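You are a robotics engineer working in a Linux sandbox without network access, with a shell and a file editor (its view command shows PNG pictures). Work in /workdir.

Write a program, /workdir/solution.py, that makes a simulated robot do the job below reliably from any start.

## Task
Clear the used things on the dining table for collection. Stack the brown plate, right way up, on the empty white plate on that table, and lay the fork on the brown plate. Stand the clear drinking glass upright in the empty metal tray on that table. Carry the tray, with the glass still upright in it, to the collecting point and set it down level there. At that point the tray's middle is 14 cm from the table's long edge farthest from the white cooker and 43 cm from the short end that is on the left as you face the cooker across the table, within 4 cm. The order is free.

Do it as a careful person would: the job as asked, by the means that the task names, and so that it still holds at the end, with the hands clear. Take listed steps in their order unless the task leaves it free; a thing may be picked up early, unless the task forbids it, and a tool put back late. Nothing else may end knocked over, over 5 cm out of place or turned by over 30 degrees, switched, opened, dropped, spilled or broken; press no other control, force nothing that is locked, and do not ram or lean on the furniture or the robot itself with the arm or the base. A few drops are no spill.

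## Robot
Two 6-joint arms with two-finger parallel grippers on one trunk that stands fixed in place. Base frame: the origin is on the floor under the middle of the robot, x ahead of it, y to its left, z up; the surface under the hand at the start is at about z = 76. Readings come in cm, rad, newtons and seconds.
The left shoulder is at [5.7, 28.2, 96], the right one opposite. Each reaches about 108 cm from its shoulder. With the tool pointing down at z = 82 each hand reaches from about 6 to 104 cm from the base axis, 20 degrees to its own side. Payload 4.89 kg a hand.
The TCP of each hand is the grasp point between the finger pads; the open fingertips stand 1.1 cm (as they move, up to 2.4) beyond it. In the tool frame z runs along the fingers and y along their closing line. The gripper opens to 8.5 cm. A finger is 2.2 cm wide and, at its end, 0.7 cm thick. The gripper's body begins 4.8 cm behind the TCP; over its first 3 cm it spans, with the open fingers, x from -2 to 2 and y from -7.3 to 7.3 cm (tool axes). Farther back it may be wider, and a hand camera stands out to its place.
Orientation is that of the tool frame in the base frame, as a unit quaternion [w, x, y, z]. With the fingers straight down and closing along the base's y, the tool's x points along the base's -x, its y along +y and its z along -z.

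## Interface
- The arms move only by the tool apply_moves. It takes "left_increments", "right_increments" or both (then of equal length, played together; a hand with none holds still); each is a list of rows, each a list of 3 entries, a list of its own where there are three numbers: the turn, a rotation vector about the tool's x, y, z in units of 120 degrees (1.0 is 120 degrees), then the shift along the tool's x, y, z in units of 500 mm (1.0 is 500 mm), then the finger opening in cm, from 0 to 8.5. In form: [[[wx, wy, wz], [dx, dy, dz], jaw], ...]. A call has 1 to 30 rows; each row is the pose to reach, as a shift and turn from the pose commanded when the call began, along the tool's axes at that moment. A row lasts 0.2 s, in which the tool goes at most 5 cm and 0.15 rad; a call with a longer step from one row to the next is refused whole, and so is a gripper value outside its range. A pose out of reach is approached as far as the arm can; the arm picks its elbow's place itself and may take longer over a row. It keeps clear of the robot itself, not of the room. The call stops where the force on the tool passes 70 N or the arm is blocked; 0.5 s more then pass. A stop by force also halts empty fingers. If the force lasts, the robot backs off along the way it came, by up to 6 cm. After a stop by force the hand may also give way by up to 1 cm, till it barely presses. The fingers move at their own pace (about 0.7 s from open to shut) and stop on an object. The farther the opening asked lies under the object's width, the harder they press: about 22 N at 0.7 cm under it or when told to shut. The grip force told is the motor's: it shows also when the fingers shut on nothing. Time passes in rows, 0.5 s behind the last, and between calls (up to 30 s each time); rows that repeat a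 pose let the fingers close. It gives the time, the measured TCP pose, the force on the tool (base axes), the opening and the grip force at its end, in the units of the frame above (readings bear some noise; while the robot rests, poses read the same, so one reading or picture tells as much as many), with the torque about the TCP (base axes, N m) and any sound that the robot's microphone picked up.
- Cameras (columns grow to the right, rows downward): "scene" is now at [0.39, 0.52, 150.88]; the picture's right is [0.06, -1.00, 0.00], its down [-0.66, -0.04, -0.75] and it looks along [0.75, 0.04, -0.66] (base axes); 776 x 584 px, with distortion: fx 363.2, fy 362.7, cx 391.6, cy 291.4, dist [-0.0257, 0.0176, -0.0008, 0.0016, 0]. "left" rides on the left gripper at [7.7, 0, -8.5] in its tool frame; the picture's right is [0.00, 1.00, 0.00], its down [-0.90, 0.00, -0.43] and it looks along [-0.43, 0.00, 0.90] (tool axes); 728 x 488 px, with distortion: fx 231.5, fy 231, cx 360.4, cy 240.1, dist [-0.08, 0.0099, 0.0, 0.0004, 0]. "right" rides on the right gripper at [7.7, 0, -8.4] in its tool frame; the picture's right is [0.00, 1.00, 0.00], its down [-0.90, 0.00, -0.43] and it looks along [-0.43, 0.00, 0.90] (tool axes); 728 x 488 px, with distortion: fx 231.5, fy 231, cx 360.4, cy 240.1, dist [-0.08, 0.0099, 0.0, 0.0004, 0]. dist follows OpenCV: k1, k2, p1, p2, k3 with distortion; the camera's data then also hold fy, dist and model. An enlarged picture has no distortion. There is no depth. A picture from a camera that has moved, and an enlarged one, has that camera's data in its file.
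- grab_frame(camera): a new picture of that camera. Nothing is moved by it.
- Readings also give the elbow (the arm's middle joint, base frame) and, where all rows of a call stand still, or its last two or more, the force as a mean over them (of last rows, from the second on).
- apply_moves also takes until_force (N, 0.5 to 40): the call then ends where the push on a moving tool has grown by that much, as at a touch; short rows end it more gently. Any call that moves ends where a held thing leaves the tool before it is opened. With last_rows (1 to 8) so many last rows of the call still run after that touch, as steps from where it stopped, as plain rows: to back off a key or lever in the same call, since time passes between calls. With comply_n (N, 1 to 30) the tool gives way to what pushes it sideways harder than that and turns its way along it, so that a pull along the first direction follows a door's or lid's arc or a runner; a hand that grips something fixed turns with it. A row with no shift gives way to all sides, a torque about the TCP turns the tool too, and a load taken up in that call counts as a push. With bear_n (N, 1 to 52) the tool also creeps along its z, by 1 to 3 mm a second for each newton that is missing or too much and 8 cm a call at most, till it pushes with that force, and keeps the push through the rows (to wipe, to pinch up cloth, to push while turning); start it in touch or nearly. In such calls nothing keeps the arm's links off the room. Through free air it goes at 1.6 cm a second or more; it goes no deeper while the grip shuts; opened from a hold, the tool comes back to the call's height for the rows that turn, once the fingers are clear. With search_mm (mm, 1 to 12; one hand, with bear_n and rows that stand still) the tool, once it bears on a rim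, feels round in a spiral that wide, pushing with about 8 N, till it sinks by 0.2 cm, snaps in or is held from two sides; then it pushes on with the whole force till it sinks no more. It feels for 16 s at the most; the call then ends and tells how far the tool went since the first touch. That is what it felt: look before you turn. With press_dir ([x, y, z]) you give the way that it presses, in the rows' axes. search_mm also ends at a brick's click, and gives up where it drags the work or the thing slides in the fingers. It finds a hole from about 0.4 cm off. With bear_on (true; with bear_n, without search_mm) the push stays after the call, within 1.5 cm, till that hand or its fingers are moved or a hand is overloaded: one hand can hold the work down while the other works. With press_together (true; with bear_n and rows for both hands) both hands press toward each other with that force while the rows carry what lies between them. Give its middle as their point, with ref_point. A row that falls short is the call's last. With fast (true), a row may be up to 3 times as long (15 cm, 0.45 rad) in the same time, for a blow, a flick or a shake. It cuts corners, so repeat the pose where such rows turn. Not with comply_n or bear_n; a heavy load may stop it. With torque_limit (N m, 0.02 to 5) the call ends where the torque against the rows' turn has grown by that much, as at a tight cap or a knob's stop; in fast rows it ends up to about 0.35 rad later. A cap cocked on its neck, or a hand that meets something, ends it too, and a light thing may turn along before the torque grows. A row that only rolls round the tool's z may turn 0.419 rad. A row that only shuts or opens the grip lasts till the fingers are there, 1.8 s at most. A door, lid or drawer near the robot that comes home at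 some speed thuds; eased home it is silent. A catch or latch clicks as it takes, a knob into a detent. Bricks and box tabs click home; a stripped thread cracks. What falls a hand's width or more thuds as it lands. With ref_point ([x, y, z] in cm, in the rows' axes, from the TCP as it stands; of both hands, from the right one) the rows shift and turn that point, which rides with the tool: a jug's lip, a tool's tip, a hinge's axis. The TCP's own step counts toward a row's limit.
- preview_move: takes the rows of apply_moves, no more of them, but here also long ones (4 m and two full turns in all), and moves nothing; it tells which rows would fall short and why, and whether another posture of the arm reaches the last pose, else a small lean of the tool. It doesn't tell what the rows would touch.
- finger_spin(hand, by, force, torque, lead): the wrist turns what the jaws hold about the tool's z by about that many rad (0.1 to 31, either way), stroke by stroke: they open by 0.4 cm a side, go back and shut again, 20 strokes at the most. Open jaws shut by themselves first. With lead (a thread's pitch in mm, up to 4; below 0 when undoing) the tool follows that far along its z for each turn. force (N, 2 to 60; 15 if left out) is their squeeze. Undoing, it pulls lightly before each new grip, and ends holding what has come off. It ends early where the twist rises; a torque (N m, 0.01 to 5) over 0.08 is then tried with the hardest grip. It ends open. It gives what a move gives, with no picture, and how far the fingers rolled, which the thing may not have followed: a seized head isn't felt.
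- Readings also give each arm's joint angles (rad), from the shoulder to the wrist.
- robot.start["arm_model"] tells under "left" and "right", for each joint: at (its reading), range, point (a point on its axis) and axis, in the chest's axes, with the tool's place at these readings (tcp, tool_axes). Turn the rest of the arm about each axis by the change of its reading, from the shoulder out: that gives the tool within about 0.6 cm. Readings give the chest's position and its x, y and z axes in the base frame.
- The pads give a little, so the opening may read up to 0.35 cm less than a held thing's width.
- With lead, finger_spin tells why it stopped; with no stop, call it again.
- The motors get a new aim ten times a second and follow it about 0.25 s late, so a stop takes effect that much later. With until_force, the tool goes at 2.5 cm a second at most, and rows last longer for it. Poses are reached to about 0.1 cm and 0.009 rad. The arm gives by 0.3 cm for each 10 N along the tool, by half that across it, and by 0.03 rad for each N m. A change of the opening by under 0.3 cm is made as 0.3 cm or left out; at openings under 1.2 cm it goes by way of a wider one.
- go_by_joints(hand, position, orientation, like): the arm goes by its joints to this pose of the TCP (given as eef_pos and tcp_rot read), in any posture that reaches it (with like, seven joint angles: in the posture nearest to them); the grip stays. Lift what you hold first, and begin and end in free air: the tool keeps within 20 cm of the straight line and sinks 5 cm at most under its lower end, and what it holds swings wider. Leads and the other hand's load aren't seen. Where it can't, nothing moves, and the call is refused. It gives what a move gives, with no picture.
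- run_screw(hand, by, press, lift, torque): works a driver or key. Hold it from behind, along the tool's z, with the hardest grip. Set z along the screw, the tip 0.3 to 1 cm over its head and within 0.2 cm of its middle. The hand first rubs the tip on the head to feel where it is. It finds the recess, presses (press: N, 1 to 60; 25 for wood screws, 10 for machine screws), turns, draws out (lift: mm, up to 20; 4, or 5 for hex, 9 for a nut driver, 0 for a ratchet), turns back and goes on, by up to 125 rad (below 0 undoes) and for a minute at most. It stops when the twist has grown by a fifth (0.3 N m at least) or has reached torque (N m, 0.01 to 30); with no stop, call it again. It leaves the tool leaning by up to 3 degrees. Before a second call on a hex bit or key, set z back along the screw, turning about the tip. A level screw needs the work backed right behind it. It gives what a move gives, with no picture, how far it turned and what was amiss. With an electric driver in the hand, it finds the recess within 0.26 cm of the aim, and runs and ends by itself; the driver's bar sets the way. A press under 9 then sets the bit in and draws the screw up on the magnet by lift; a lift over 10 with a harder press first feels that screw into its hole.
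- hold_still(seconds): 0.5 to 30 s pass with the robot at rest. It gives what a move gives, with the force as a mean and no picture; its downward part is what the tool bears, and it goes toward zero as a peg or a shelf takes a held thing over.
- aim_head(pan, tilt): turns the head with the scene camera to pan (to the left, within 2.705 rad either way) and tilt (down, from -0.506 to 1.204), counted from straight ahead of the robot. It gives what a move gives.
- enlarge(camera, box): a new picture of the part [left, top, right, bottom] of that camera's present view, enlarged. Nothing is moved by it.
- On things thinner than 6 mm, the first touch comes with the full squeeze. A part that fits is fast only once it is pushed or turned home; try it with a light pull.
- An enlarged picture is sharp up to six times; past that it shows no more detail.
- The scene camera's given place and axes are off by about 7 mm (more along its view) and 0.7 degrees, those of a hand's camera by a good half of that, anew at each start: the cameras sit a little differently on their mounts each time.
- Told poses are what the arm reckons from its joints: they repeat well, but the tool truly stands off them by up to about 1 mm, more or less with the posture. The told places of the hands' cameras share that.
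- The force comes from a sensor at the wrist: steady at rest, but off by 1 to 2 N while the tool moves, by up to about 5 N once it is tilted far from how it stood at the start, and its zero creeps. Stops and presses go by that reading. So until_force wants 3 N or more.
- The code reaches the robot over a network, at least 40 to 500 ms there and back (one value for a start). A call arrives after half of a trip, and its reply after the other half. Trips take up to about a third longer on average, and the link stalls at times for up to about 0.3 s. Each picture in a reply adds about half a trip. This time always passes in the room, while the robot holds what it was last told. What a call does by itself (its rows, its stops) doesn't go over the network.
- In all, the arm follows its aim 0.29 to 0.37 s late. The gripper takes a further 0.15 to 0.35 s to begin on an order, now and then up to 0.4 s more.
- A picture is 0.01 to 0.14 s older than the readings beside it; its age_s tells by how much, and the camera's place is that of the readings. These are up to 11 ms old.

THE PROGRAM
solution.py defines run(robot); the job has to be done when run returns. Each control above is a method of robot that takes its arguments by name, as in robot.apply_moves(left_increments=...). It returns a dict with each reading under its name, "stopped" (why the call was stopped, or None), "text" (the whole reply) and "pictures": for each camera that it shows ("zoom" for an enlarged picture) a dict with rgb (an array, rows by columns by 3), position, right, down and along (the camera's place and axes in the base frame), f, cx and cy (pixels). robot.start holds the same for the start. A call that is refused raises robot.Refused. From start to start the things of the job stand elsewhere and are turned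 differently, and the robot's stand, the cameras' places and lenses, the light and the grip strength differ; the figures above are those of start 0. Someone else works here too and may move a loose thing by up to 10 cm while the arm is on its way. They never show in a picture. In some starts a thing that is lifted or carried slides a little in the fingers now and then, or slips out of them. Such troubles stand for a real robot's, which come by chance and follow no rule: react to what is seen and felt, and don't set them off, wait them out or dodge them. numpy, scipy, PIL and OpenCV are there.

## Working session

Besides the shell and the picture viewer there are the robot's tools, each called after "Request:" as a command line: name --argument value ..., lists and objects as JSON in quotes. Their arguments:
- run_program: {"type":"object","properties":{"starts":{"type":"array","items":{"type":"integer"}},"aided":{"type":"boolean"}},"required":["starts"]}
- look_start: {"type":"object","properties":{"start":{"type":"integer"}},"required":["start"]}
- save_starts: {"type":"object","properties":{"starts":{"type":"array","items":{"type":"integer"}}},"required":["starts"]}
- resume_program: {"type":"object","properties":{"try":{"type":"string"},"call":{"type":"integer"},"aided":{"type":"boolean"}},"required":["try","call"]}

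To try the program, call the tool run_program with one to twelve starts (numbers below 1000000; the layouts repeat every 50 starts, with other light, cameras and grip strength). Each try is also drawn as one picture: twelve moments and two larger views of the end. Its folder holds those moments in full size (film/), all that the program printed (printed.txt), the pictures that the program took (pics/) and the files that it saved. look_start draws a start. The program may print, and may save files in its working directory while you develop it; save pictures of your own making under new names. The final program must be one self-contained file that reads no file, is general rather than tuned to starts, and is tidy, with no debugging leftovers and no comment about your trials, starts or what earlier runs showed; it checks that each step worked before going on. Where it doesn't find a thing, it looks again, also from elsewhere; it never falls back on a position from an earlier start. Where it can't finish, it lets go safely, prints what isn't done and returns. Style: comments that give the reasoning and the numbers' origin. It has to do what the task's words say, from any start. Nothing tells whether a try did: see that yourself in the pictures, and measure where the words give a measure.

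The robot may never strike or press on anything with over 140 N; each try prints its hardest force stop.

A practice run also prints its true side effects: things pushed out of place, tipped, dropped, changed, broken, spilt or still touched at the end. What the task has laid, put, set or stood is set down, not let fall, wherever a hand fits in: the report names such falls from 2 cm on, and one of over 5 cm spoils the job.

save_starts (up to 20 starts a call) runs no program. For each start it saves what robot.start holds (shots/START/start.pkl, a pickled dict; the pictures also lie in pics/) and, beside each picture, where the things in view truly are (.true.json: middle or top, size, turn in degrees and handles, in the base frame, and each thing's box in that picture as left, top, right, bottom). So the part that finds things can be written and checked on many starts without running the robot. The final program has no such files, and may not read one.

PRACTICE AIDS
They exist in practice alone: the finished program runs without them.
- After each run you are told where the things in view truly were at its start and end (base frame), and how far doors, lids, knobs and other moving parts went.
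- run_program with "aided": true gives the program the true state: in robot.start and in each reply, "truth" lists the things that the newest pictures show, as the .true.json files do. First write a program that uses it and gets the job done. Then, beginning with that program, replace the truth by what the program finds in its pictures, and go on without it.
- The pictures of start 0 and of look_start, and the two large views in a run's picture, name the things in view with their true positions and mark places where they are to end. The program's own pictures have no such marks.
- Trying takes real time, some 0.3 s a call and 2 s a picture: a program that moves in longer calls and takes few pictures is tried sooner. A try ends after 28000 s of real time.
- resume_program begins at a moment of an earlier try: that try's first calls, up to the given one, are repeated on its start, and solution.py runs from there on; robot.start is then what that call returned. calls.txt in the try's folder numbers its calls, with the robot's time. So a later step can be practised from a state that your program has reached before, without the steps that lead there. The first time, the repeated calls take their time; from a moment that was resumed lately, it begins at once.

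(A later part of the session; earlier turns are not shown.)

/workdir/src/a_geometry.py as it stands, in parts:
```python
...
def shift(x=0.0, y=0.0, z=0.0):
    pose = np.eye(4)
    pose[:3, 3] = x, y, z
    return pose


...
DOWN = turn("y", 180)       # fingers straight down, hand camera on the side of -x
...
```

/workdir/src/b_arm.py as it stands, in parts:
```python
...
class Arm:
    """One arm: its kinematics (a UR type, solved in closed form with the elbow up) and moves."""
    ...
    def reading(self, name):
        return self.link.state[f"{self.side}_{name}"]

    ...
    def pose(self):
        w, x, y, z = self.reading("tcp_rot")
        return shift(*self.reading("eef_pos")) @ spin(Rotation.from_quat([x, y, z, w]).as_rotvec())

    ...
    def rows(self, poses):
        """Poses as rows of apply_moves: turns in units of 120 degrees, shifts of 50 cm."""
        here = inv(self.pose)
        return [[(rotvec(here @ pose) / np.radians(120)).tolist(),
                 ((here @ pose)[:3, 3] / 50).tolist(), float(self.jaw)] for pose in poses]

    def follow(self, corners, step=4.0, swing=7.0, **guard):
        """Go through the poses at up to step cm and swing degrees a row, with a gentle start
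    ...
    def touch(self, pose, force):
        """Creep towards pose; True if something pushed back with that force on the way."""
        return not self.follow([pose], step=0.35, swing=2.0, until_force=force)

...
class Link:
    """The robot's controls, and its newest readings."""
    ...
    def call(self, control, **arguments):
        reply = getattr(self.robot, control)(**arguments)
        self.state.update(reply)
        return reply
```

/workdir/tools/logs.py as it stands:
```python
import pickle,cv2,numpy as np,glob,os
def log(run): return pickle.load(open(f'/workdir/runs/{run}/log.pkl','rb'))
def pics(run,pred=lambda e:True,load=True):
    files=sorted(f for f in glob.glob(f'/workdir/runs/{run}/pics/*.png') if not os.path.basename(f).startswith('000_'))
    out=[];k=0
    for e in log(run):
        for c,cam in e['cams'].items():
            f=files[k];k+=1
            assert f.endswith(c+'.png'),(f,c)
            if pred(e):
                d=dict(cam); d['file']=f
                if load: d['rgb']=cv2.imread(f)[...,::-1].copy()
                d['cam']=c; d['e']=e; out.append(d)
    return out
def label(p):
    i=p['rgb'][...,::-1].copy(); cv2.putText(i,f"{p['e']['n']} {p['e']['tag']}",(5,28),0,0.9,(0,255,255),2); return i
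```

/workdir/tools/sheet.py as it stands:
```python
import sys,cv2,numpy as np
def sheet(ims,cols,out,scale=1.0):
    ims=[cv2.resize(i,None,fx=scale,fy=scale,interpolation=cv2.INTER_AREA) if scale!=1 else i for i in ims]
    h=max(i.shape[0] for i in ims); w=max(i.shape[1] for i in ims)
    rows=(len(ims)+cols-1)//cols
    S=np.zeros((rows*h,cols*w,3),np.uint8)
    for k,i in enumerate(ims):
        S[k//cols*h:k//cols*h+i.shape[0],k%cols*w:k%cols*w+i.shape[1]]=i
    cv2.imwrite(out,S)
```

View /workdir/view/a.png

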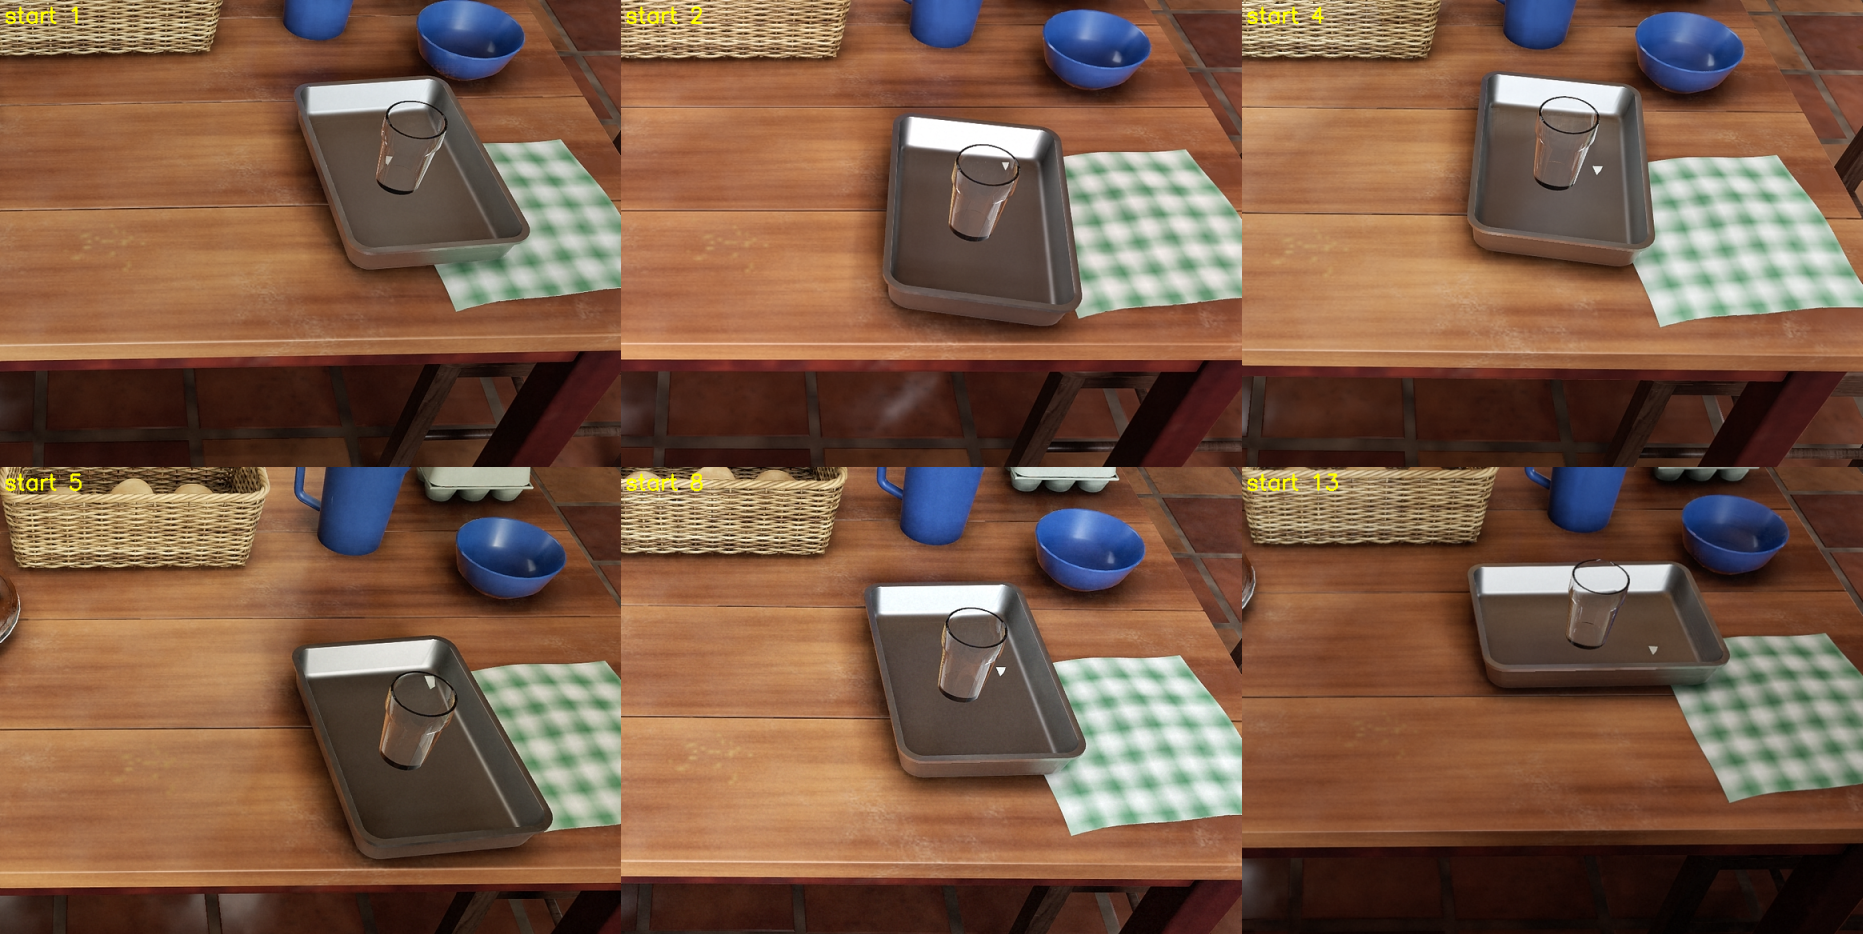

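View /workdir/view/b.png

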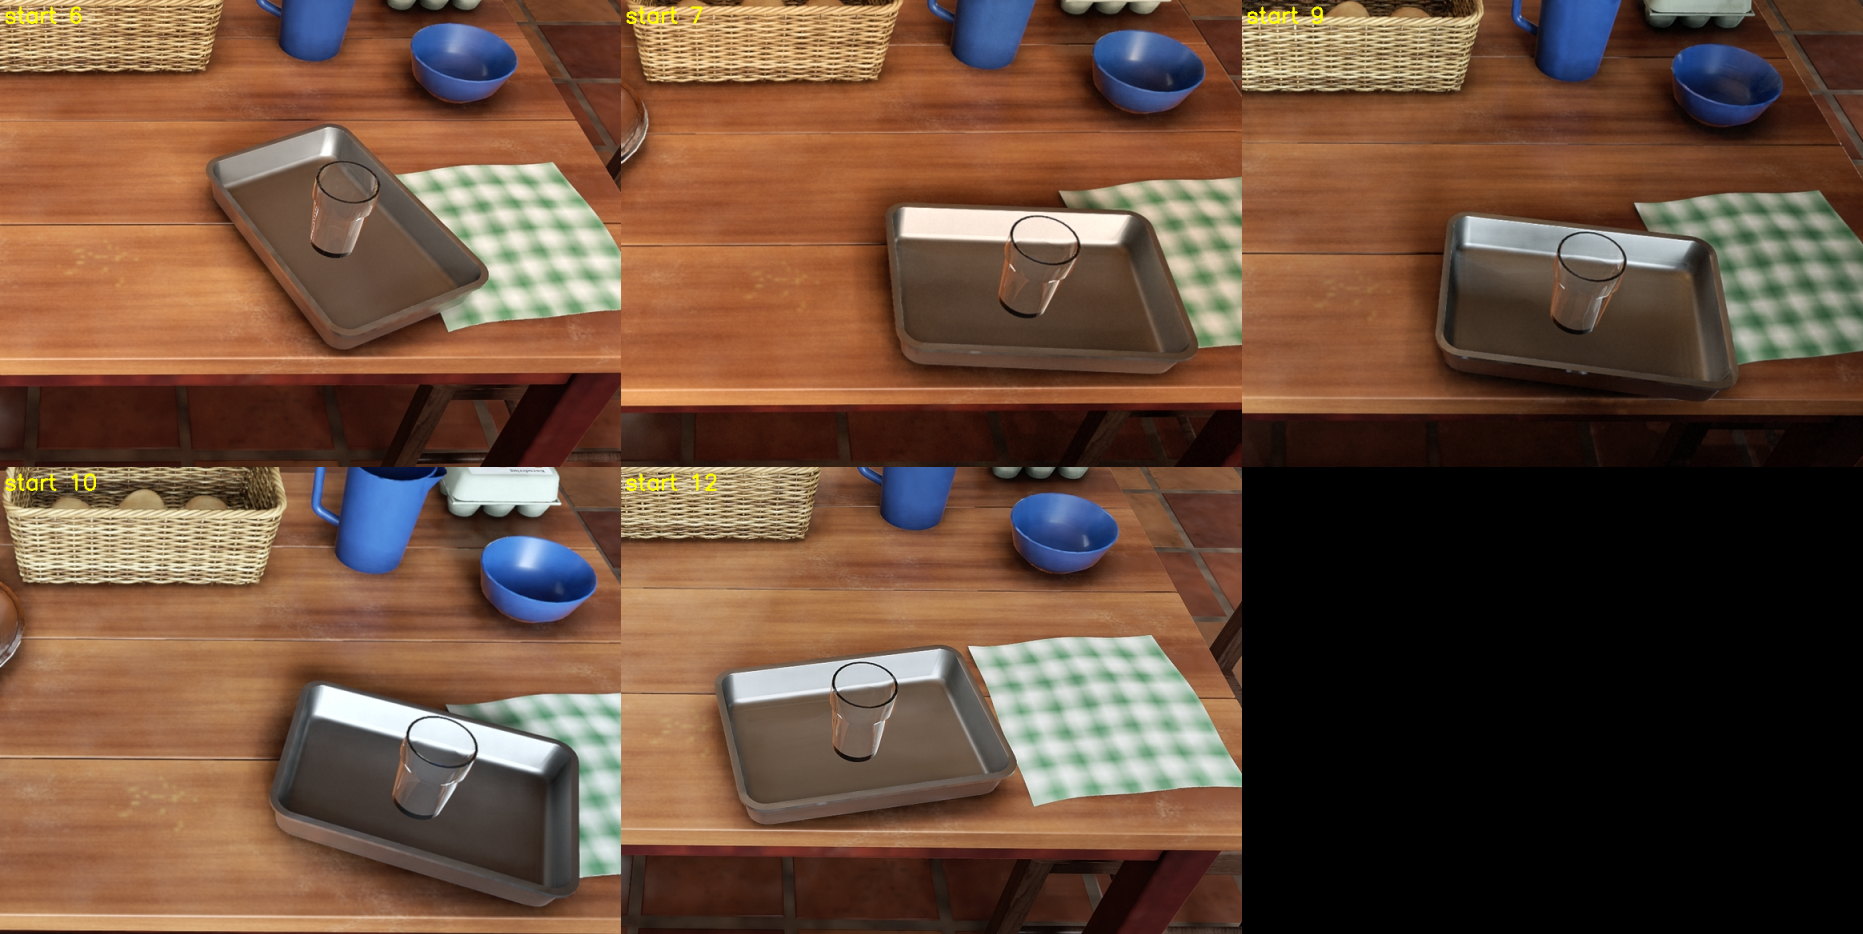

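```bash
cd /workdir && cat dev/lib0.py; cat dev/e5.py | head -40; python3 - <<'EOF'
import sys; sys.path.insert(0,'tools')
from logs import *
L=log('010_start11')
print(L[88].keys()); 
for t in L[88]['truth']: print(t)
print(L[88]['text'])
for e in L[88:104]: print(e['n'],e['control'],e['kw'],e['state']['left_eef_pos'],e['state']['left_force'],e['state']['left_moment'])
EOF
```

```text
import numpy as np, cv2, pickle, time
from scipy.spatial.transform import Rotation as Rot
def Rq(q): return Rot.from_quat([q[1],q[2],q[3],q[0]]).as_matrix()
def qR(R):
    x,y,z,w=Rot.from_matrix(R).as_quat(); return [float(w),float(x),float(y),float(z)]
def Rz(a): return Rot.from_euler('z',a,degrees=True).as_matrix()
def Rx(a): return Rot.from_euler('x',a,degrees=True).as_matrix()
def Ry(a): return Rot.from_euler('y',a,degrees=True).as_matrix()
DOWN=np.diag([-1.,1,-1])
class B:
    def __init__(s,robot):
        s.r=robot; s.st=dict(robot.start); s.jaw={h:s.st[h+'_finger_gap'] for h in('left','right')}; s.n=0
    def up(s,r):
        s.st.update(r); return r
    def pose(s,h): return np.array(s.st[h+'_eef_pos'],float),Rq(s.st[h+'_tcp_rot'])
    def rows(s,h,p,R,n,jaw):
        p0,R0=s.pose(h); d=R0.T@(p-p0); w=Rot.from_matrix(R0.T@R).as_rotvec()
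        return [[list(map(float,w*k/n/np.radians(120))),list(map(float,d*k/n/50)),float(jaw)] for k in range(1,n+1)]
    def go(s,h,p=None,R=None,jaw=None,step=4.,turn=0.13,hold=0,**kw):
        p0,R0=s.pose(h)
        p=p0 if p is None else np.array(p,float); R=R0 if R is None else R
        if jaw is not None: s.jaw[h]=jaw
        while True:
            p0,R0=s.pose(h)
            w=Rot.from_matrix(R0.T@R).as_rotvec()
            n=max(1,int(np.ceil(max(np.linalg.norm(p-p0)/step,np.linalg.norm(w)/turn))))
            rows=s.rows(h,p,R,n,s.jaw[h]); rows+= [rows[-1]]*hold
            r=s.up(s.r.apply_moves(**{h+'_increments':rows[:30]},**kw))
            if len(rows)<=30 or r['stopped']: return r
    def show(s,tag,h):
        t=s.st
        print(tag,h,'t',t['clock'],'p',t[h+'_eef_pos'],'z',np.round(s.pose(h)[1][:,2],3),'F',t[h+'_force'],'M',t[h+'_moment'],'gap',t[h+'_finger_gap'],'g',t[h+'_grasp_force'],'stop',t.get('stopped'))
    def pic(s,cam,tag,box=None):
        r=s.r.enlarge(camera=cam,box=box) if box else s.r.grab_frame(camera=cam)
        p=r['pictures']['zoom' if box else cam]
        pickle.dump(p,open(f'{tag}.pkl','wb')); cv2.imwrite(f'{tag}.png',p['rgb'][...,::-1]); s.last=r
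        return p
def proj(c,P):
    d=np.asarray(P,float)-c['position']; z=d@c['along']; x=d@c['right']/z; y=d@c['down']/z
    k=c.get('dist')
    if k is not None:
        r2=x*x+y*y; f=1+k[0]*r2+k[1]*r2*r2+k[4]*r2**3
        x,y=x*f+2*k[2]*x*y+k[3]*(r2+2*x*x),y*f+k[2]*(r2+2*y*y)+2*k[3]*x*y
    return np.stack([c['cx']+c['f']*x,c['cy']+c.get('fy',c['f'])*y],-1)
def boxat(c,P,half):
    u,v=proj(c,P); h,w=c['rgb'].shape[:2]; a=half*w/h
    return [int(max(0,u-a)),int(max(0,v-half)),int(min(w,u+a)),int(min(h,v+half))]
UP=np.array([0,0,1.])
def hv(a): return np.array([np.cos(np.radians(a)),np.sin(np.radians(a)),0])
def slant(az,th,sgn=1):
    u=hv(az); t=np.radians(th); z=u*np.cos(t)-UP*np.sin(t); y=sgn*(u*np.sin(t)+UP*np.cos(t))
    return np.stack([np.cross(y,z),y,z],1)
def tr(b,name,near=None):
    L=[t for t in b.last['truth'] if t['name']==name] if isinstance(b.last['truth'],list) else [t for t in b.last['truth']['things'] if t['name']==name]
    if near is not None: L.sort(key=lambda t:np.linalg.norm(np.array(t['centre'][:2])-near[:2]))
    return [(t['centre'],t.get('yaw'),t.get('tilt'),t.get('foot_top_z')) for t in L]
class Arm:
    def __init__(s,m):
        k=[0,1,3,4,5,6]; s.at=np.array(m['at'])[k]; s.rng=np.array(m['range'])[k]
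        s.pt=np.array(m['point'],float)[k]+[0,0,96]; s.ax=np.array(m['axis'],float)[k]; s.ax/=np.linalg.norm(s.ax,axis=1)[:,None]
        s.tcp=np.array(m['tcp'])+[0,0,96]; s.R=np.array(m['tool_axes']).T
    def fk(s,q):
        R=np.eye(3); t=np.zeros(3); P=[];A=[]
        for i in range(6):
            P.append(R@s.pt[i]+t); A.append(R@s.ax[i])
            r=cv2.Rodrigues(s.ax[i]*(q[i]-s.at[i]))[0]
            t=t+R@(s.pt[i]-r@s.pt[i]); R=R@r
        return R@s.tcp+t,R@s.R,np.array(P),np.array(A)
    def ik(s,p,R,q=None):
        q=s.at.copy() if q is None else q.copy()
        for it in range(80):
            p0,R0,P,A=s.fk(q)
            e=np.r_[p-p0,20*cv2.Rodrigues(R@R0.T)[0].ravel()]
            if np.linalg.norm(e)<0.02: return q
            J=np.vstack([np.cross(A,p0-P).T,20*A.T])
            d=J.T@np.linalg.solve(J@J.T+0.5*np.eye(6),e)
            q+=d*min(1,0.25/np.abs(d).max())
        return None
def run(robot):
    b=B(robot)
    c=np.array([58.8,18.2,76.]); w=np.array([86,26,76.])
    b.go('right',[60,-22,100],Rz(60)@Ry(-40)@DOWN); b.go('right',[66,-2,90],Rz(60)@Ry(-50)@DOWN); b.show('cam','right')
    az=-70; th=32; depth=2.3
    R=slant(az,th,-1); u=hv(az); z=R[:,2]
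    rim=c-u*10.9+UP*2.5
    p=rim+z*(depth-2.3)-R[:,1]*0.3
    b.go('left',p-z*4+UP*6,R,jaw=2.2); b.show('pre','left')
    b.go('left',p-z*4,R); b.show('pre','left')
    b.go('left',p,R,until_force=6); b.show('in','left')
    b.pic('left','h0')
    b.go('left',jaw=0,hold=4); b.show('shut','left')
    b.go('left',b.pose('left')[0]+UP*6,step=1,hold=3); b.show('lift','left')
    b.pic('left','h1'); print(tr(b,'plate'))
    az=-20; R=slant(az,th,-1); u=hv(az); z=R[:,2]
    p=w-u*10.9+UP*2.5+z*(depth-2.3)-R[:,1]*0.3
    b.go('left',p+UP*6,R,step=2,turn=0.08,hold=3); b.show('over','left')
    b.pic('left','h2'); print(tr(b,'plate'))
    for dz in (3,2.5,2,1.5,1.0,0.5):
        b.go('left',p+UP*dz,R,step=1,hold=3); b.show(f'dz{dz}','left')
        cc=b.pic('right','x'); print(tr(b,'plate')[0])
        if dz==1.5: b.pic('right','a0',boxat(cc,w-u*5+UP*3,90))
        if b.st['left_force'][2]>1: break
    b.pic('right','a1',boxat(cc,w-u*5+UP*3,90))
    b.go('left',b.pose('left')[0]-R[:,1]*0.5,jaw=1.6,hold=4); b.show('open','left')
    b.pic('right','a2',boxat(cc,w-u*5+UP*3,90)); print(tr(b,'plate'))
    b.go('left',b.pose('left')[0]-z*4,step=0.5); b.show('out','left')
    b.pic('right','a3',boxat(cc,w-u*5+UP*3,90)); print(tr(b,'plate'))
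    b.go('left',b.pose('left')[0]+UP*10); b.go('left',[50,45,105],DOWN)
    # glass
    b.go('right',[66,-2,100]); R=Rz(25)@Ry(-25)@DOWN; g=np.array([86.8,4.5,83.8])
    b.go('right',g+UP*12,R,hold=3); b.show('g','right')
    b.go('right',g,R,until_force=5); b.show('g','right'); b.pic('right','h6')
    b.go('right',jaw=0,hold=5); b.show('shut','right')
    b.go('right',g+UP*8,R,step=1.5,hold=4); b.show('lift','right'); b.pic('right','h3'); print(tr(b,'glass'))
    b.go('right',[77.6,-23.1,92],R,step=3,hold=3); b.show('over','right')
    b.go('right',[77.6,-23.1,83],R,step=0.5,until_force=4); b.show('down','right');b.pic('right','x'); print(tr(b,'glass'))
    b.go('right',jaw=8.5,hold=4); b.go('right',[77.6,-23.1,97]); b.pic('right','h4'); print(tr(b,'glass'))
    # tray, one hand on the right-hand long wall
dict_keys(['stopped', 'text', '3.28 times; it has an f, cx and cy of its own', 'truth', 'n', 'control', 'kw', 'cams', 'tag', 'state'])
{'name': 'plate', 'centre': [86.0, 26.2, 78.3], 'size': [22.4, 21.3, 2.7], 'yaw': -59.0, 'tilt': 0, 'foot_top_z': [76.9, 79.6]}
{'name': 'plate', 'centre': [86.0, 26.0, 77.4], 'size': [22.4, 21.3, 2.7], 'yaw': -90.0, 'tilt': 0, 'foot_top_z': [76.0, 78.7]}
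{'name': 'fork', 'centre': [86.1, 26.2, 79.2], 'size': [18.2, 2.2, 0.9], 'yaw': -165.0, 'tilt': 2, 'foot_top_z': [78.6, 79.8]}
{'name': 'glass', 'centre': [66.0, -27.4, 81.2], 'size': [6.8, 6.5, 9.5], 'yaw': -90.0, 'tilt': 0, 'foot_top_z': [76.4, 86.0]}
{'name': 'baking tin', 'centre': [66.1, -27.3, 78.3], 'size': [28.0, 19.0, 4.5], 'yaw': -9.0, 'tilt': 0, 'foot_top_z': [76.0, 80.6]}
{'name': 'dinner place', 'top': [65.0, 30.0, 76.0], 'size': [40.0, 28.0], 'yaw': -90.0}
{'name': 'green napkin', 'centre': [65.2, -48.1, 76.1], 'corners': [[78.2, -58.5, 76.1], [75.3, -34.8, 76.6], [51.3, -37.4, 76.1], [54.2, -61.2, 76.1]], 'top_z': 76.6, 'own_corners': [[51.3, -37.4, 76.1], [54.2, -61.2, 76.1], [78.2, -58.5, 76.1], [75.3, -34.8, 76.6]], 'lies_open': 1.0}
{'name': 'mug', 'centre': [85.8, 42.5, 80.6], 'size': [11.4, 7.7, 9.2], 'yaw': -60.0, 'tilt': 0, 'foot_top_z': [76.0, 85.2]}
3.28 times; it has an f, cx and cy of its own
89 enlarge {'camera': 'scene', 'box': [352, 209, 587, 385]} [52.06, 52.11, 107.77] [0.6, -0.7, -0.1] [0.1, 0.07, 0.0]
90 apply_moves {'left_increments': 20} [67.63, -17.43, 91.41] [0.4, -1.0, -0.5] [0.14, 0.06, -0.01]
91 grab_frame {'camera': 'left'} [67.63, -17.43, 91.41] [0.4, -1.0, -0.5] [0.14, 0.06, -0.01]
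92 apply_moves {'left_increments': 5} [67.6, -17.54, 84.71] [0.6, -0.2, -0.4] [0.05, 0.1, -0.01]
93 grab_frame {'camera': 'left'} [67.6, -17.54, 84.71] [0.6, -0.2, -0.4] [0.05, 0.1, -0.01]
94 apply_moves {'left_increments': 5, 'until_force': 6} [67.63, -17.76, 82.7] [0.3, -0.5, 0.0] [0.08, 0.05, -0.01]
95 apply_moves {'left_increments': 8, 'until_force': 6} [67.55, -18.24, 79.73] [0.8, -0.7, 0.1] [0.12, 0.11, 0.0]
96 apply_moves {'left_increments': 5} [67.56, -18.22, 79.72] [0.9, -0.7, -0.2] [0.11, 0.02, -0.05]
97 apply_moves {'left_increments': 5} [67.53, -18.21, 82.75] [0.1, -0.7, -3.4] [0.39, -0.03, -0.02]
98 enlarge {'camera': 'scene', 'box': [371, 224, 538, 349]} [67.53, -18.21, 82.75] [0.1, -0.7, -3.4] [0.39, -0.03, -0.02]
99 grab_frame {'camera': 'left'} [67.53, -18.21, 82.75] [0.1, -0.7, -3.4] [0.39, -0.03, -0.02]
100 apply_moves {'left_increments': 17} [58.69, 3.7, 82.55] [0.9, -0.9, -3.5] [0.35, 0.3, -0.04]
101 enlarge {'camera': 'scene', 'box': [288, 244, 467, 377]} [58.69, 3.7, 82.55] [0.9, -0.9, -3.5] [0.35, 0.3, -0.04]
102 grab_frame {'camera': 'left'} [58.69, 3.7, 82.55] [0.9, -0.9, -3.5] [0.35, 0.3, -0.04]
103 apply_moves {'left_increments': 19} [52.79, 21.95, 82.69] [1.4, -1.2, -3.7] [0.16, 0.49, -0.01]
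104 enlarge {'camera': 'scene', 'box': [212, 257, 399, 398]} [52.79, 21.95, 82.69] [1.4, -1.2, -3.7] [0.16, 0.49, -0.01]
```

```bash
cd /workdir && cat > dev/xhead.py <<'EOF'


import pickle
def resume(robot,run,n):
    link=Link(robot)
    L=pickle.load(open(f'/workdir/runs/{run}/log.pkl','rb'))
    s0=pickle.load(open(f"/workdir/shots/{int(run.split('start')[1])%50}/start.pkl",'rb'))
    st=dict(s0); st.update(L[n-1]['state']); st.update(robot.start); link.state=st
    arms=[Arm(link,'left'),Arm(link,'right')]
    for a in arms: a.jaw=0.0 if a.gap<8 and a.reading('grasp_force')>5 else a.gap
    return link,arms
def nap(link,tag,arms,box=(330,200,640,432)):
    r=link.call('enlarge',camera='scene',box=list(box)); cv2.imwrite(f'x_{tag}.png',r['pictures']['zoom']['rgb'][...,::-1])
    T={t['name']:t for t in r['truth']}
    n=T.get('green napkin',{}); tr=T.get('baking tin',{}); g=T.get('glass',{})
    print(tag,'nap',n.get('centre'),n.get('own_corners',[0]*4)[3],'tray',tr.get('centre'),tr.get('tilt'),'glass',g.get('tilt'),'FL',arms[0].reading('force'),'FR',arms[1].reading('force'))
EOF
cat > dev/x1.py <<'EOF'
def run(robot):
    link,arms=resume(robot,'010_start11',96); L,R=arms
    R.jaw=0.0
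    R.follow([shift(66,-47,84)@DOWN])
    print(R.touch(shift(66,-47,77)@DOWN,6), R.pose[:3,3], R.reading('force'))
    nap(link,'a0',arms)
    p=L.pose
    for k,z in enumerate((2,4,6,8,10,12,14,16)):
        ok=L.follow([shift(z=z)@p],step=0.7)
        nap(link,f'b{z:02d}',arms)
        if not ok: print(link.state['stopped']); break
EOF
cat src/a_geometry.py src/b_arm.py dev/xhead.py dev/x1.py > solution.py
```

```text
(no output)
```

Request:
resume_program --try "010_start11" --call 96 --aided true

```text
start 11: the program ran to its end; ended at 203 s after 19 calls; force stops 0; side effects: napkin was pushed out of place; baking tin is still touched; napkin is still touched; picture: runs/011_start11/film.png
truly, at the start (base frame, cm): plate middle [60.0, 16.0, 77.4], turned -90.0 degrees; plate middle [86.0, 26.0, 77.4], turned -90.0 degrees; fork middle [66.5, -3.2, 76.4], turned -152.0 degrees; glass middle [88.2, 7.6, 80.7], turned -82.0 degrees; baking tin middle [66.1, -27.3, 78.3], turned -9.0 degrees; dinner place top [65.0, 30.0, 76.0], turned -90.0 degrees; mug middle [85.8, 42.5, 80.6], turned -60.0 degrees; green napkin middle [65.2, -48.1, 76.1], its own corners [[51.3, -37.4, 76.1], [54.2, -61.2, 76.1], [78.2, -58.5, 76.1], [75.3, -34.8, 76.6]], 100% lying open
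truly, at the end (base frame, cm): plate middle [86.0, 26.2, 78.3], turned -59.0 degrees; plate middle [86.0, 26.0, 77.4], turned -90.0 degrees; fork middle [86.1, 26.2, 79.2], turned -165.0 degrees; glass middle [66.2, -27.3, 97.2], turned -90.0 degrees; baking tin middle [66.3, -27.3, 94.3], turned -9.0 degrees; dinner place top [65.0, 30.0, 76.0], turned -90.0 degrees; green napkin middle [67.1, -45.7, 79.6], its own corners [[56.6, -33.3, 76.2], [56.7, -57.3, 76.1], [80.4, -53.9, 77.2], [73.7, -37.1, 92.6]], 81% lying open; bowl middle [94.0, -50.0, 79.1], turned -90.0 degrees; milk jug middle [106.1, -30.1, 83.5], turned -120.0 degrees; bread roll middle [107.9, -9.3, 79.1]
True [ 66.03 -47.    78.5 ] [0.1, -0.8, 1.6]
a0 nap [65.2, -48.1, 76.1] [75.3, -34.8, 76.6] tray [66.1, -27.4, 78.3] 0 glass 0 FL [1.1, -0.5, -0.1] FR [0.1, -0.8, 1.6]
b02 nap [65.2, -48.2, 76.1] [74.7, -35.7, 78.3] tray [66.1, -27.3, 80.2] 0 glass 0 FL [0.2, -0.7, -3.8] FR [0.0, -0.4, 1.0]
b04 nap [65.1, -48.2, 76.2] [74.0, -36.6, 80.3] tray [66.2, -27.4, 82.2] 0 glass 0 FL [0.0, 0.0, -3.9] FR [-0.1, -0.3, 1.3]
b06 nap [65.1, -48.2, 76.4] [73.6, -37.2, 82.3] tray [66.1, -27.4, 84.2] 0 glass 0 FL [-0.3, -0.5, -4.5] FR [0.1, -0.5, 0.6]
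b08 nap [65.0, -48.3, 77.0] [73.5, -37.2, 84.4] tray [66.1, -27.4, 86.3] 0 glass 0 FL [0.7, -0.8, -4.4] FR [-0.2, -0.7, 1.2]
b10 nap [65.1, -48.1, 77.5] [73.5, -37.2, 86.2] tray [66.1, -27.4, 88.1] 1 glass 1 FL [0.2, -0.3, -3.7] FR [0.3, -0.5, 0.6]
b12 nap [65.4, -47.8, 78.0] [73.4, -37.3, 88.2] tray [66.1, -27.4, 90.1] 1 glass 1 FL [-0.8, -1.6, -5.5] FR [1.3, 0.6, 3.0]
b14 nap [65.5, -47.6, 78.4] [73.0, -37.3, 89.7] tray [65.8, -27.4, 91.9] 2 glass 2 FL [-1.6, -2.9, -8.4] FR [1.4, 2.0, 5.9]
b16 nap [67.1, -45.7, 79.6] [73.7, -37.1, 92.6] tray [66.3, -27.3, 94.3] 1 glass 1 FL [-0.8, -1.2, -4.3] FR [0.4, 0.6, 1.9]
```

```bash
cd /workdir && python3 - <<'EOF'
import sys,glob; sys.path.insert(0,'tools')
from sheet import *
sheet([cv2.imread(f'runs/011_start11/x_{t}.png') for t in ('a0','b06','b14','b16')],2,'view/a.png',1)
from logs import *
ims=[]
for s in (1,2,4,5,8,13):
    P=pics(f'010_start{s}',lambda e:e['tag']=='tray:out' and e['control']=='enlarge',load=False)
    p=P[-1]; i=cv2.imread(p['file']); cv2.putText(i,f"start {s}",(5,28),0,0.9,(0,255,255),2); ims.append(i)
    print(s,[t for t in log(f'010_start{s}')[-1]['truth'] if 'napkin' in t['name'] or 'tin' in t['name']])
sheet(ims,3,'view/b.png',0.8)
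EOF
```

```text
1 [{'name': 'baking tin', 'centre': [67.4, 22.0, 78.4], 'size': [28.0, 19.0, 4.5], 'yaw': -90.0, 'tilt': 0, 'foot_top_z': [76.0, 80.7]}]
2 [{'name': 'baking tin', 'centre': [67.2, 21.9, 78.2], 'size': [28.0, 19.0, 4.5], 'yaw': 90.0, 'tilt': 0, 'foot_top_z': [76.0, 80.5]}]
4 [{'name': 'baking tin', 'centre': [67.1, 27.1, 78.4], 'size': [28.0, 19.0, 4.5], 'yaw': -90.0, 'tilt': 1, 'foot_top_z': [76.0, 80.8]}]
5 [{'name': 'baking tin', 'centre': [62.2, 16.9, 78.5], 'size': [28.0, 19.0, 4.5], 'yaw': -90.0, 'tilt': 1, 'foot_top_z': [76.0, 81.0]}]
8 [{'name': 'baking tin', 'centre': [62.1, 22.1, 78.2], 'size': [28.0, 19.0, 4.5], 'yaw': 90.0, 'tilt': 0, 'foot_top_z': [76.0, 80.5]}]
13 [{'name': 'baking tin', 'centre': [67.1, 17.0, 78.2], 'size': [28.0, 19.0, 4.5], 'yaw': -90.0, 'tilt': 0, 'foot_top_z': [76.0, 80.5]}]
```

View /workdir/view/a.png

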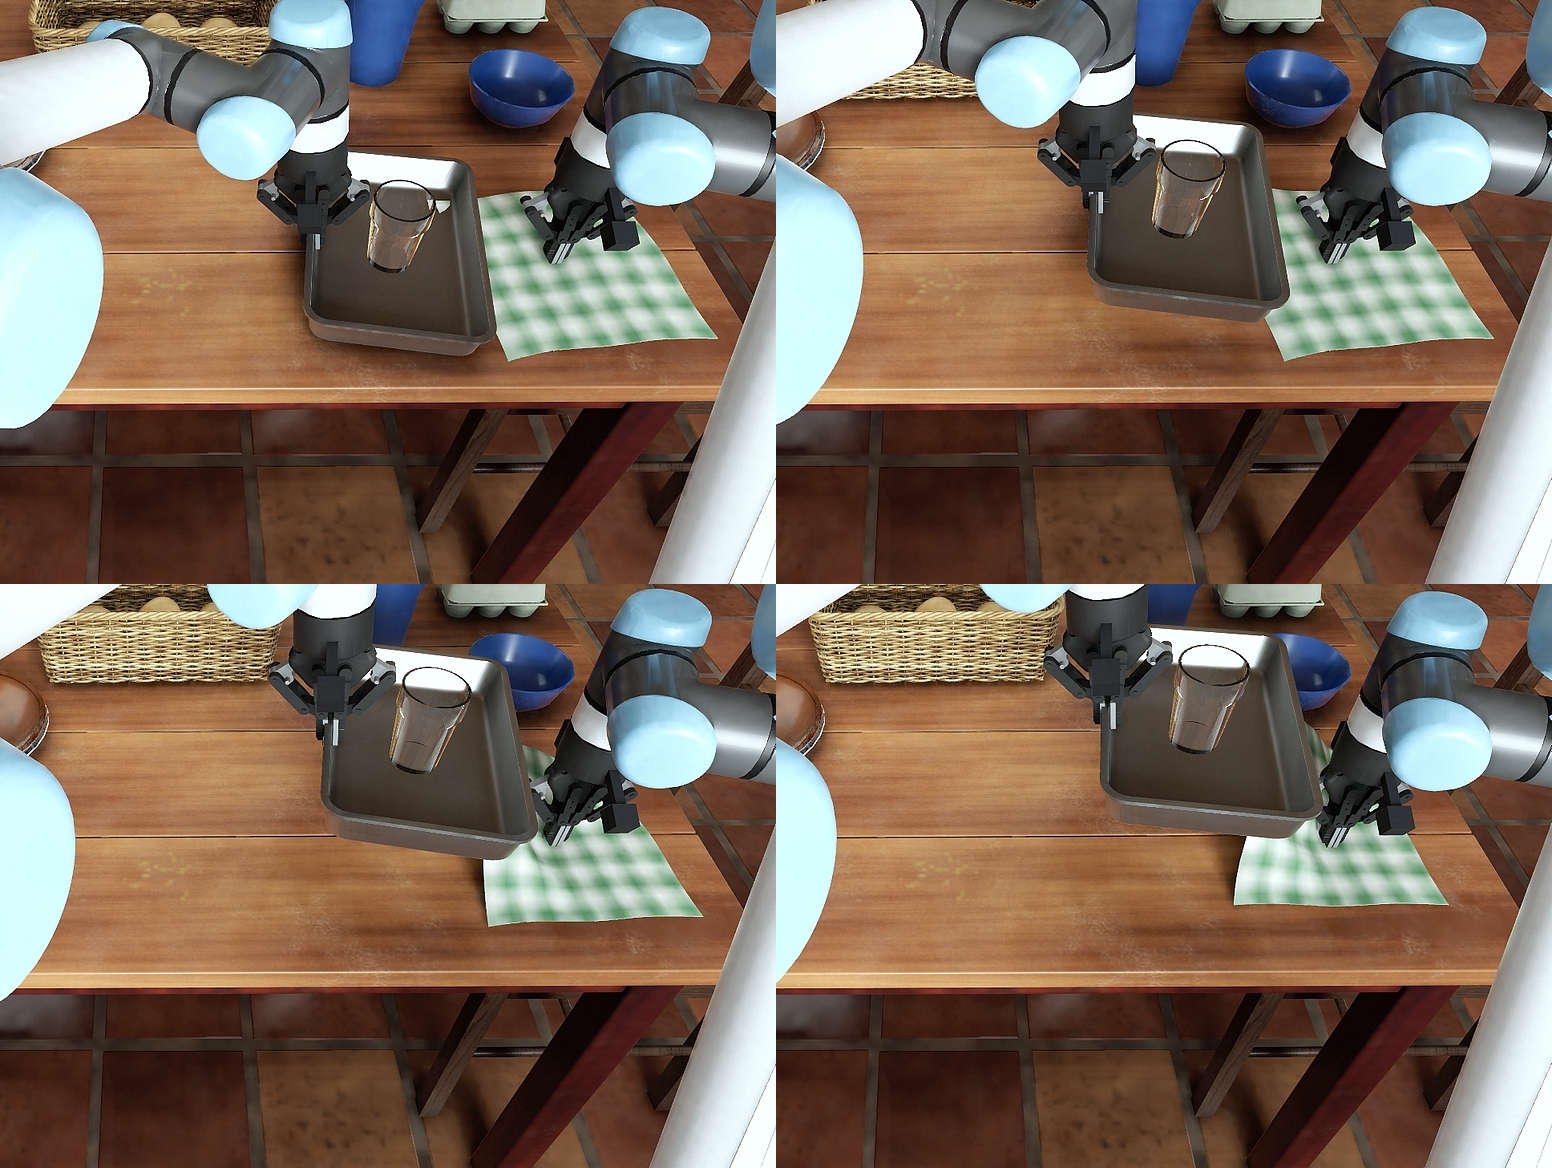

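View /workdir/view/b.png

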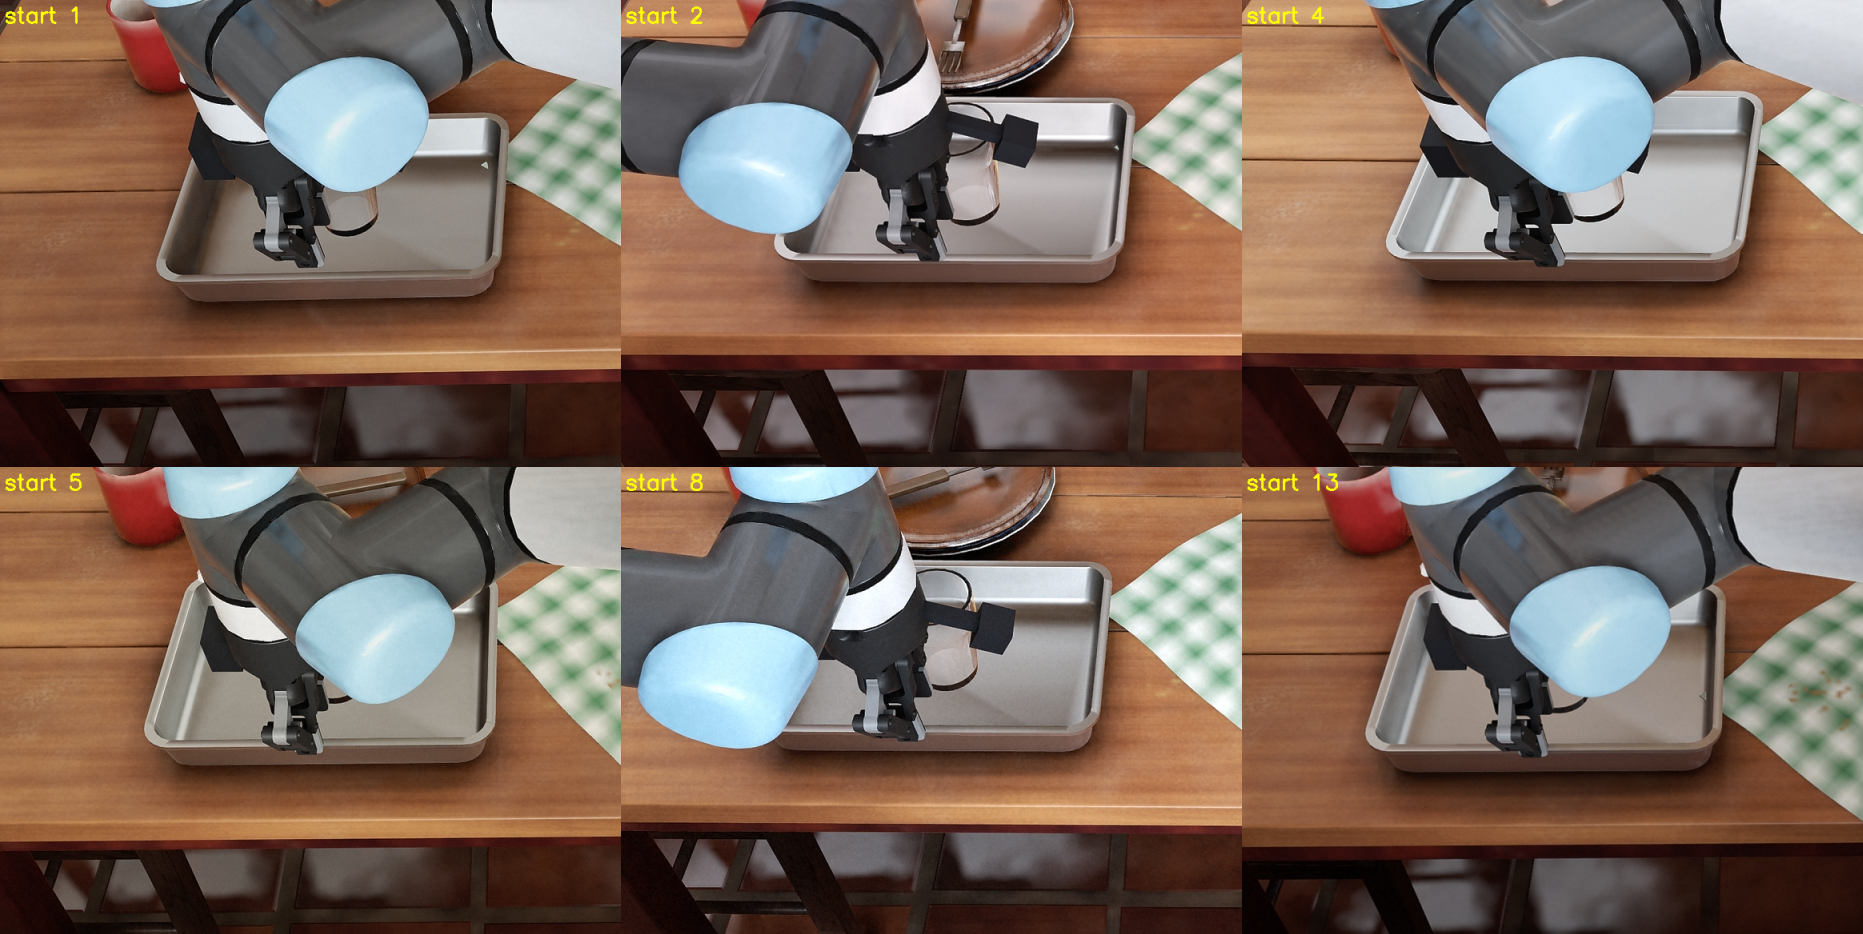

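```bash
cd /workdir && cat > dev/x2.py <<'EOF'
def run(robot):
    link,arms=resume(robot,'010_start11',96); L,R=arms
    R.jaw=0.0
    R.follow([shift(70,-45,84)@DOWN])
    print(R.touch(shift(70,-45,77)@DOWN,6), R.pose[:3,3], R.reading('force'))
    r=link.call('apply_moves',right_increments=R.rows([R.pose]*8),bear_n=30,bear_on=True); print(R.pose[:3,3],R.reading('force'))
    nap(link,'a0',arms)
    p=shift(z=0.8)@L.pose
    L.follow([p],step=0.5)
    for k,z in enumerate((2,3,4,5,6,7,8,9,10,12,14)):
        ok=L.follow([shift(x=0.4*z,y=z*0.9)@p],step=0.5)
        nap(link,f'b{z:02d}',arms)
        if not ok: print(link.state['stopped']); break
EOF
cat src/a_geometry.py src/b_arm.py dev/xhead.py dev/x2.py > solution.py
```

```text
(no output)
```

Request:
resume_program --try "010_start11" --call 96 --aided true

```text
start 11: the program ran to its end; ended at 217 s after 27 calls; force stops 0; side effects: baking tin is still touched; napkin is still touched; picture: runs/012_start11/film.png
truly, at the start (base frame, cm): plate middle [60.0, 16.0, 77.4], turned -90.0 degrees; plate middle [86.0, 26.0, 77.4], turned -90.0 degrees; fork middle [66.5, -3.2, 76.4], turned -152.0 degrees; glass middle [88.2, 7.6, 80.7], turned -82.0 degrees; baking tin middle [66.1, -27.3, 78.3], turned -9.0 degrees; dinner place top [65.0, 30.0, 76.0], turned -90.0 degrees; mug middle [85.8, 42.5, 80.6], turned -60.0 degrees; green napkin middle [65.2, -48.1, 76.1], its own corners [[51.3, -37.4, 76.1], [54.2, -61.2, 76.1], [78.2, -58.5, 76.1], [75.3, -34.8, 76.6]], 100% lying open
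truly, at the end (base frame, cm): plate middle [86.0, 26.2, 78.3], turned -59.0 degrees; plate middle [86.0, 26.0, 77.4], turned -90.0 degrees; glass middle [69.9, -15.4, 81.8], turned -104.0 degrees; baking tin middle [71.7, -14.8, 78.9], turned -9.0 degrees; green napkin middle [66.9, -46.4, 76.5], its own corners [[53.3, -37.5, 76.1], [59.8, -60.5, 76.1], [81.4, -50.5, 76.1], [71.9, -36.5, 76.1]], 88% lying open; bowl middle [94.0, -50.0, 79.1], turned -90.0 degrees; bread roll middle [107.9, -9.3, 79.1]; bread roll middle [107.9, -0.2, 79.1]; wicker basket middle [108.0, 0.0, 82.5], turned -90.0 degrees; bread roll middle [107.8, 9.5, 79.0]; milk jug middle [106.1, -30.1, 83.5], turned -120.0 degrees
True [ 70.07 -45.01  78.5 ] [0.1, -0.4, 1.1]
[ 70.12 -45.02  78.48] [-6.7, 0.5, 30.9]
a0 nap [65.2, -48.1, 76.1] [75.3, -34.8, 76.6] tray [66.0, -27.3, 78.3] 0 glass 0 FL [0.2, -0.3, -0.3] FR [-6.7, 0.5, 30.9]
b02 nap [65.2, -48.1, 76.1] [75.3, -35.0, 77.3] tray [66.9, -25.6, 79.1] 0 glass 0 FL [0.4, -0.5, -3.5] FR [-7.1, 0.9, 31.0]
b03 nap [65.5, -47.8, 76.1] [75.3, -34.3, 77.4] tray [67.2, -24.7, 79.2] 0 glass 0 FL [0.2, -2.5, -2.8] FR [-6.1, 1.2, 30.5]
b04 nap [65.6, -47.6, 76.1] [74.8, -33.4, 76.9] tray [67.6, -23.7, 78.9] 1 glass 1 FL [0.1, -2.6, -3.5] FR [-6.1, 0.6, 30.6]
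b05 nap [65.9, -47.4, 76.1] [74.8, -32.8, 77.3] tray [67.9, -22.9, 79.1] 0 glass 0 FL [-1.8, -6.0, -3.9] FR [-5.2, 1.5, 30.5]
b06 nap [66.3, -47.1, 76.1] [74.6, -32.2, 77.3] tray [68.0, -22.1, 79.1] 0 glass 0 FL [-2.6, -9.6, -5.4] FR [-2.0, 4.1, 29.7]
b07 nap [66.5, -46.8, 76.1] [73.8, -31.5, 77.2] tray [67.8, -21.0, 79.1] 0 glass 0 FL [-2.6, -14.5, -4.2] FR [0.4, 6.9, 29.8]
b08 nap [66.9, -46.4, 76.3] [73.3, -30.7, 77.3] tray [67.9, -19.9, 79.0] 1 glass 1 FL [-3.1, -17.3, -5.0] FR [2.1, 11.3, 30.2]
b09 nap [67.0, -46.0, 76.3] [72.9, -30.0, 77.3] tray [67.9, -19.0, 79.1] 1 glass 1 FL [-2.8, -21.2, -4.5] FR [1.5, 15.7, 30.9]
b10 nap [66.9, -46.4, 76.5] [71.9, -36.5, 76.1] tray [70.7, -17.6, 78.8] 1 glass 1 FL [-2.8, 1.7, -3.6] FR [-0.1, 6.9, 30.2]
b12 nap [66.9, -46.4, 76.5] [71.9, -36.5, 76.1] tray [70.7, -16.7, 79.0] 0 glass 0 FL [0.1, -0.9, -3.7] FR [0.4, 6.6, 30.3]
b14 nap [66.9, -46.4, 76.5] [71.9, -36.5, 76.1] tray [71.7, -14.8, 78.9] 1 glass 1 FL [0.4, -0.4, -3.0] FR [0.5, 6.5, 30.0]
```

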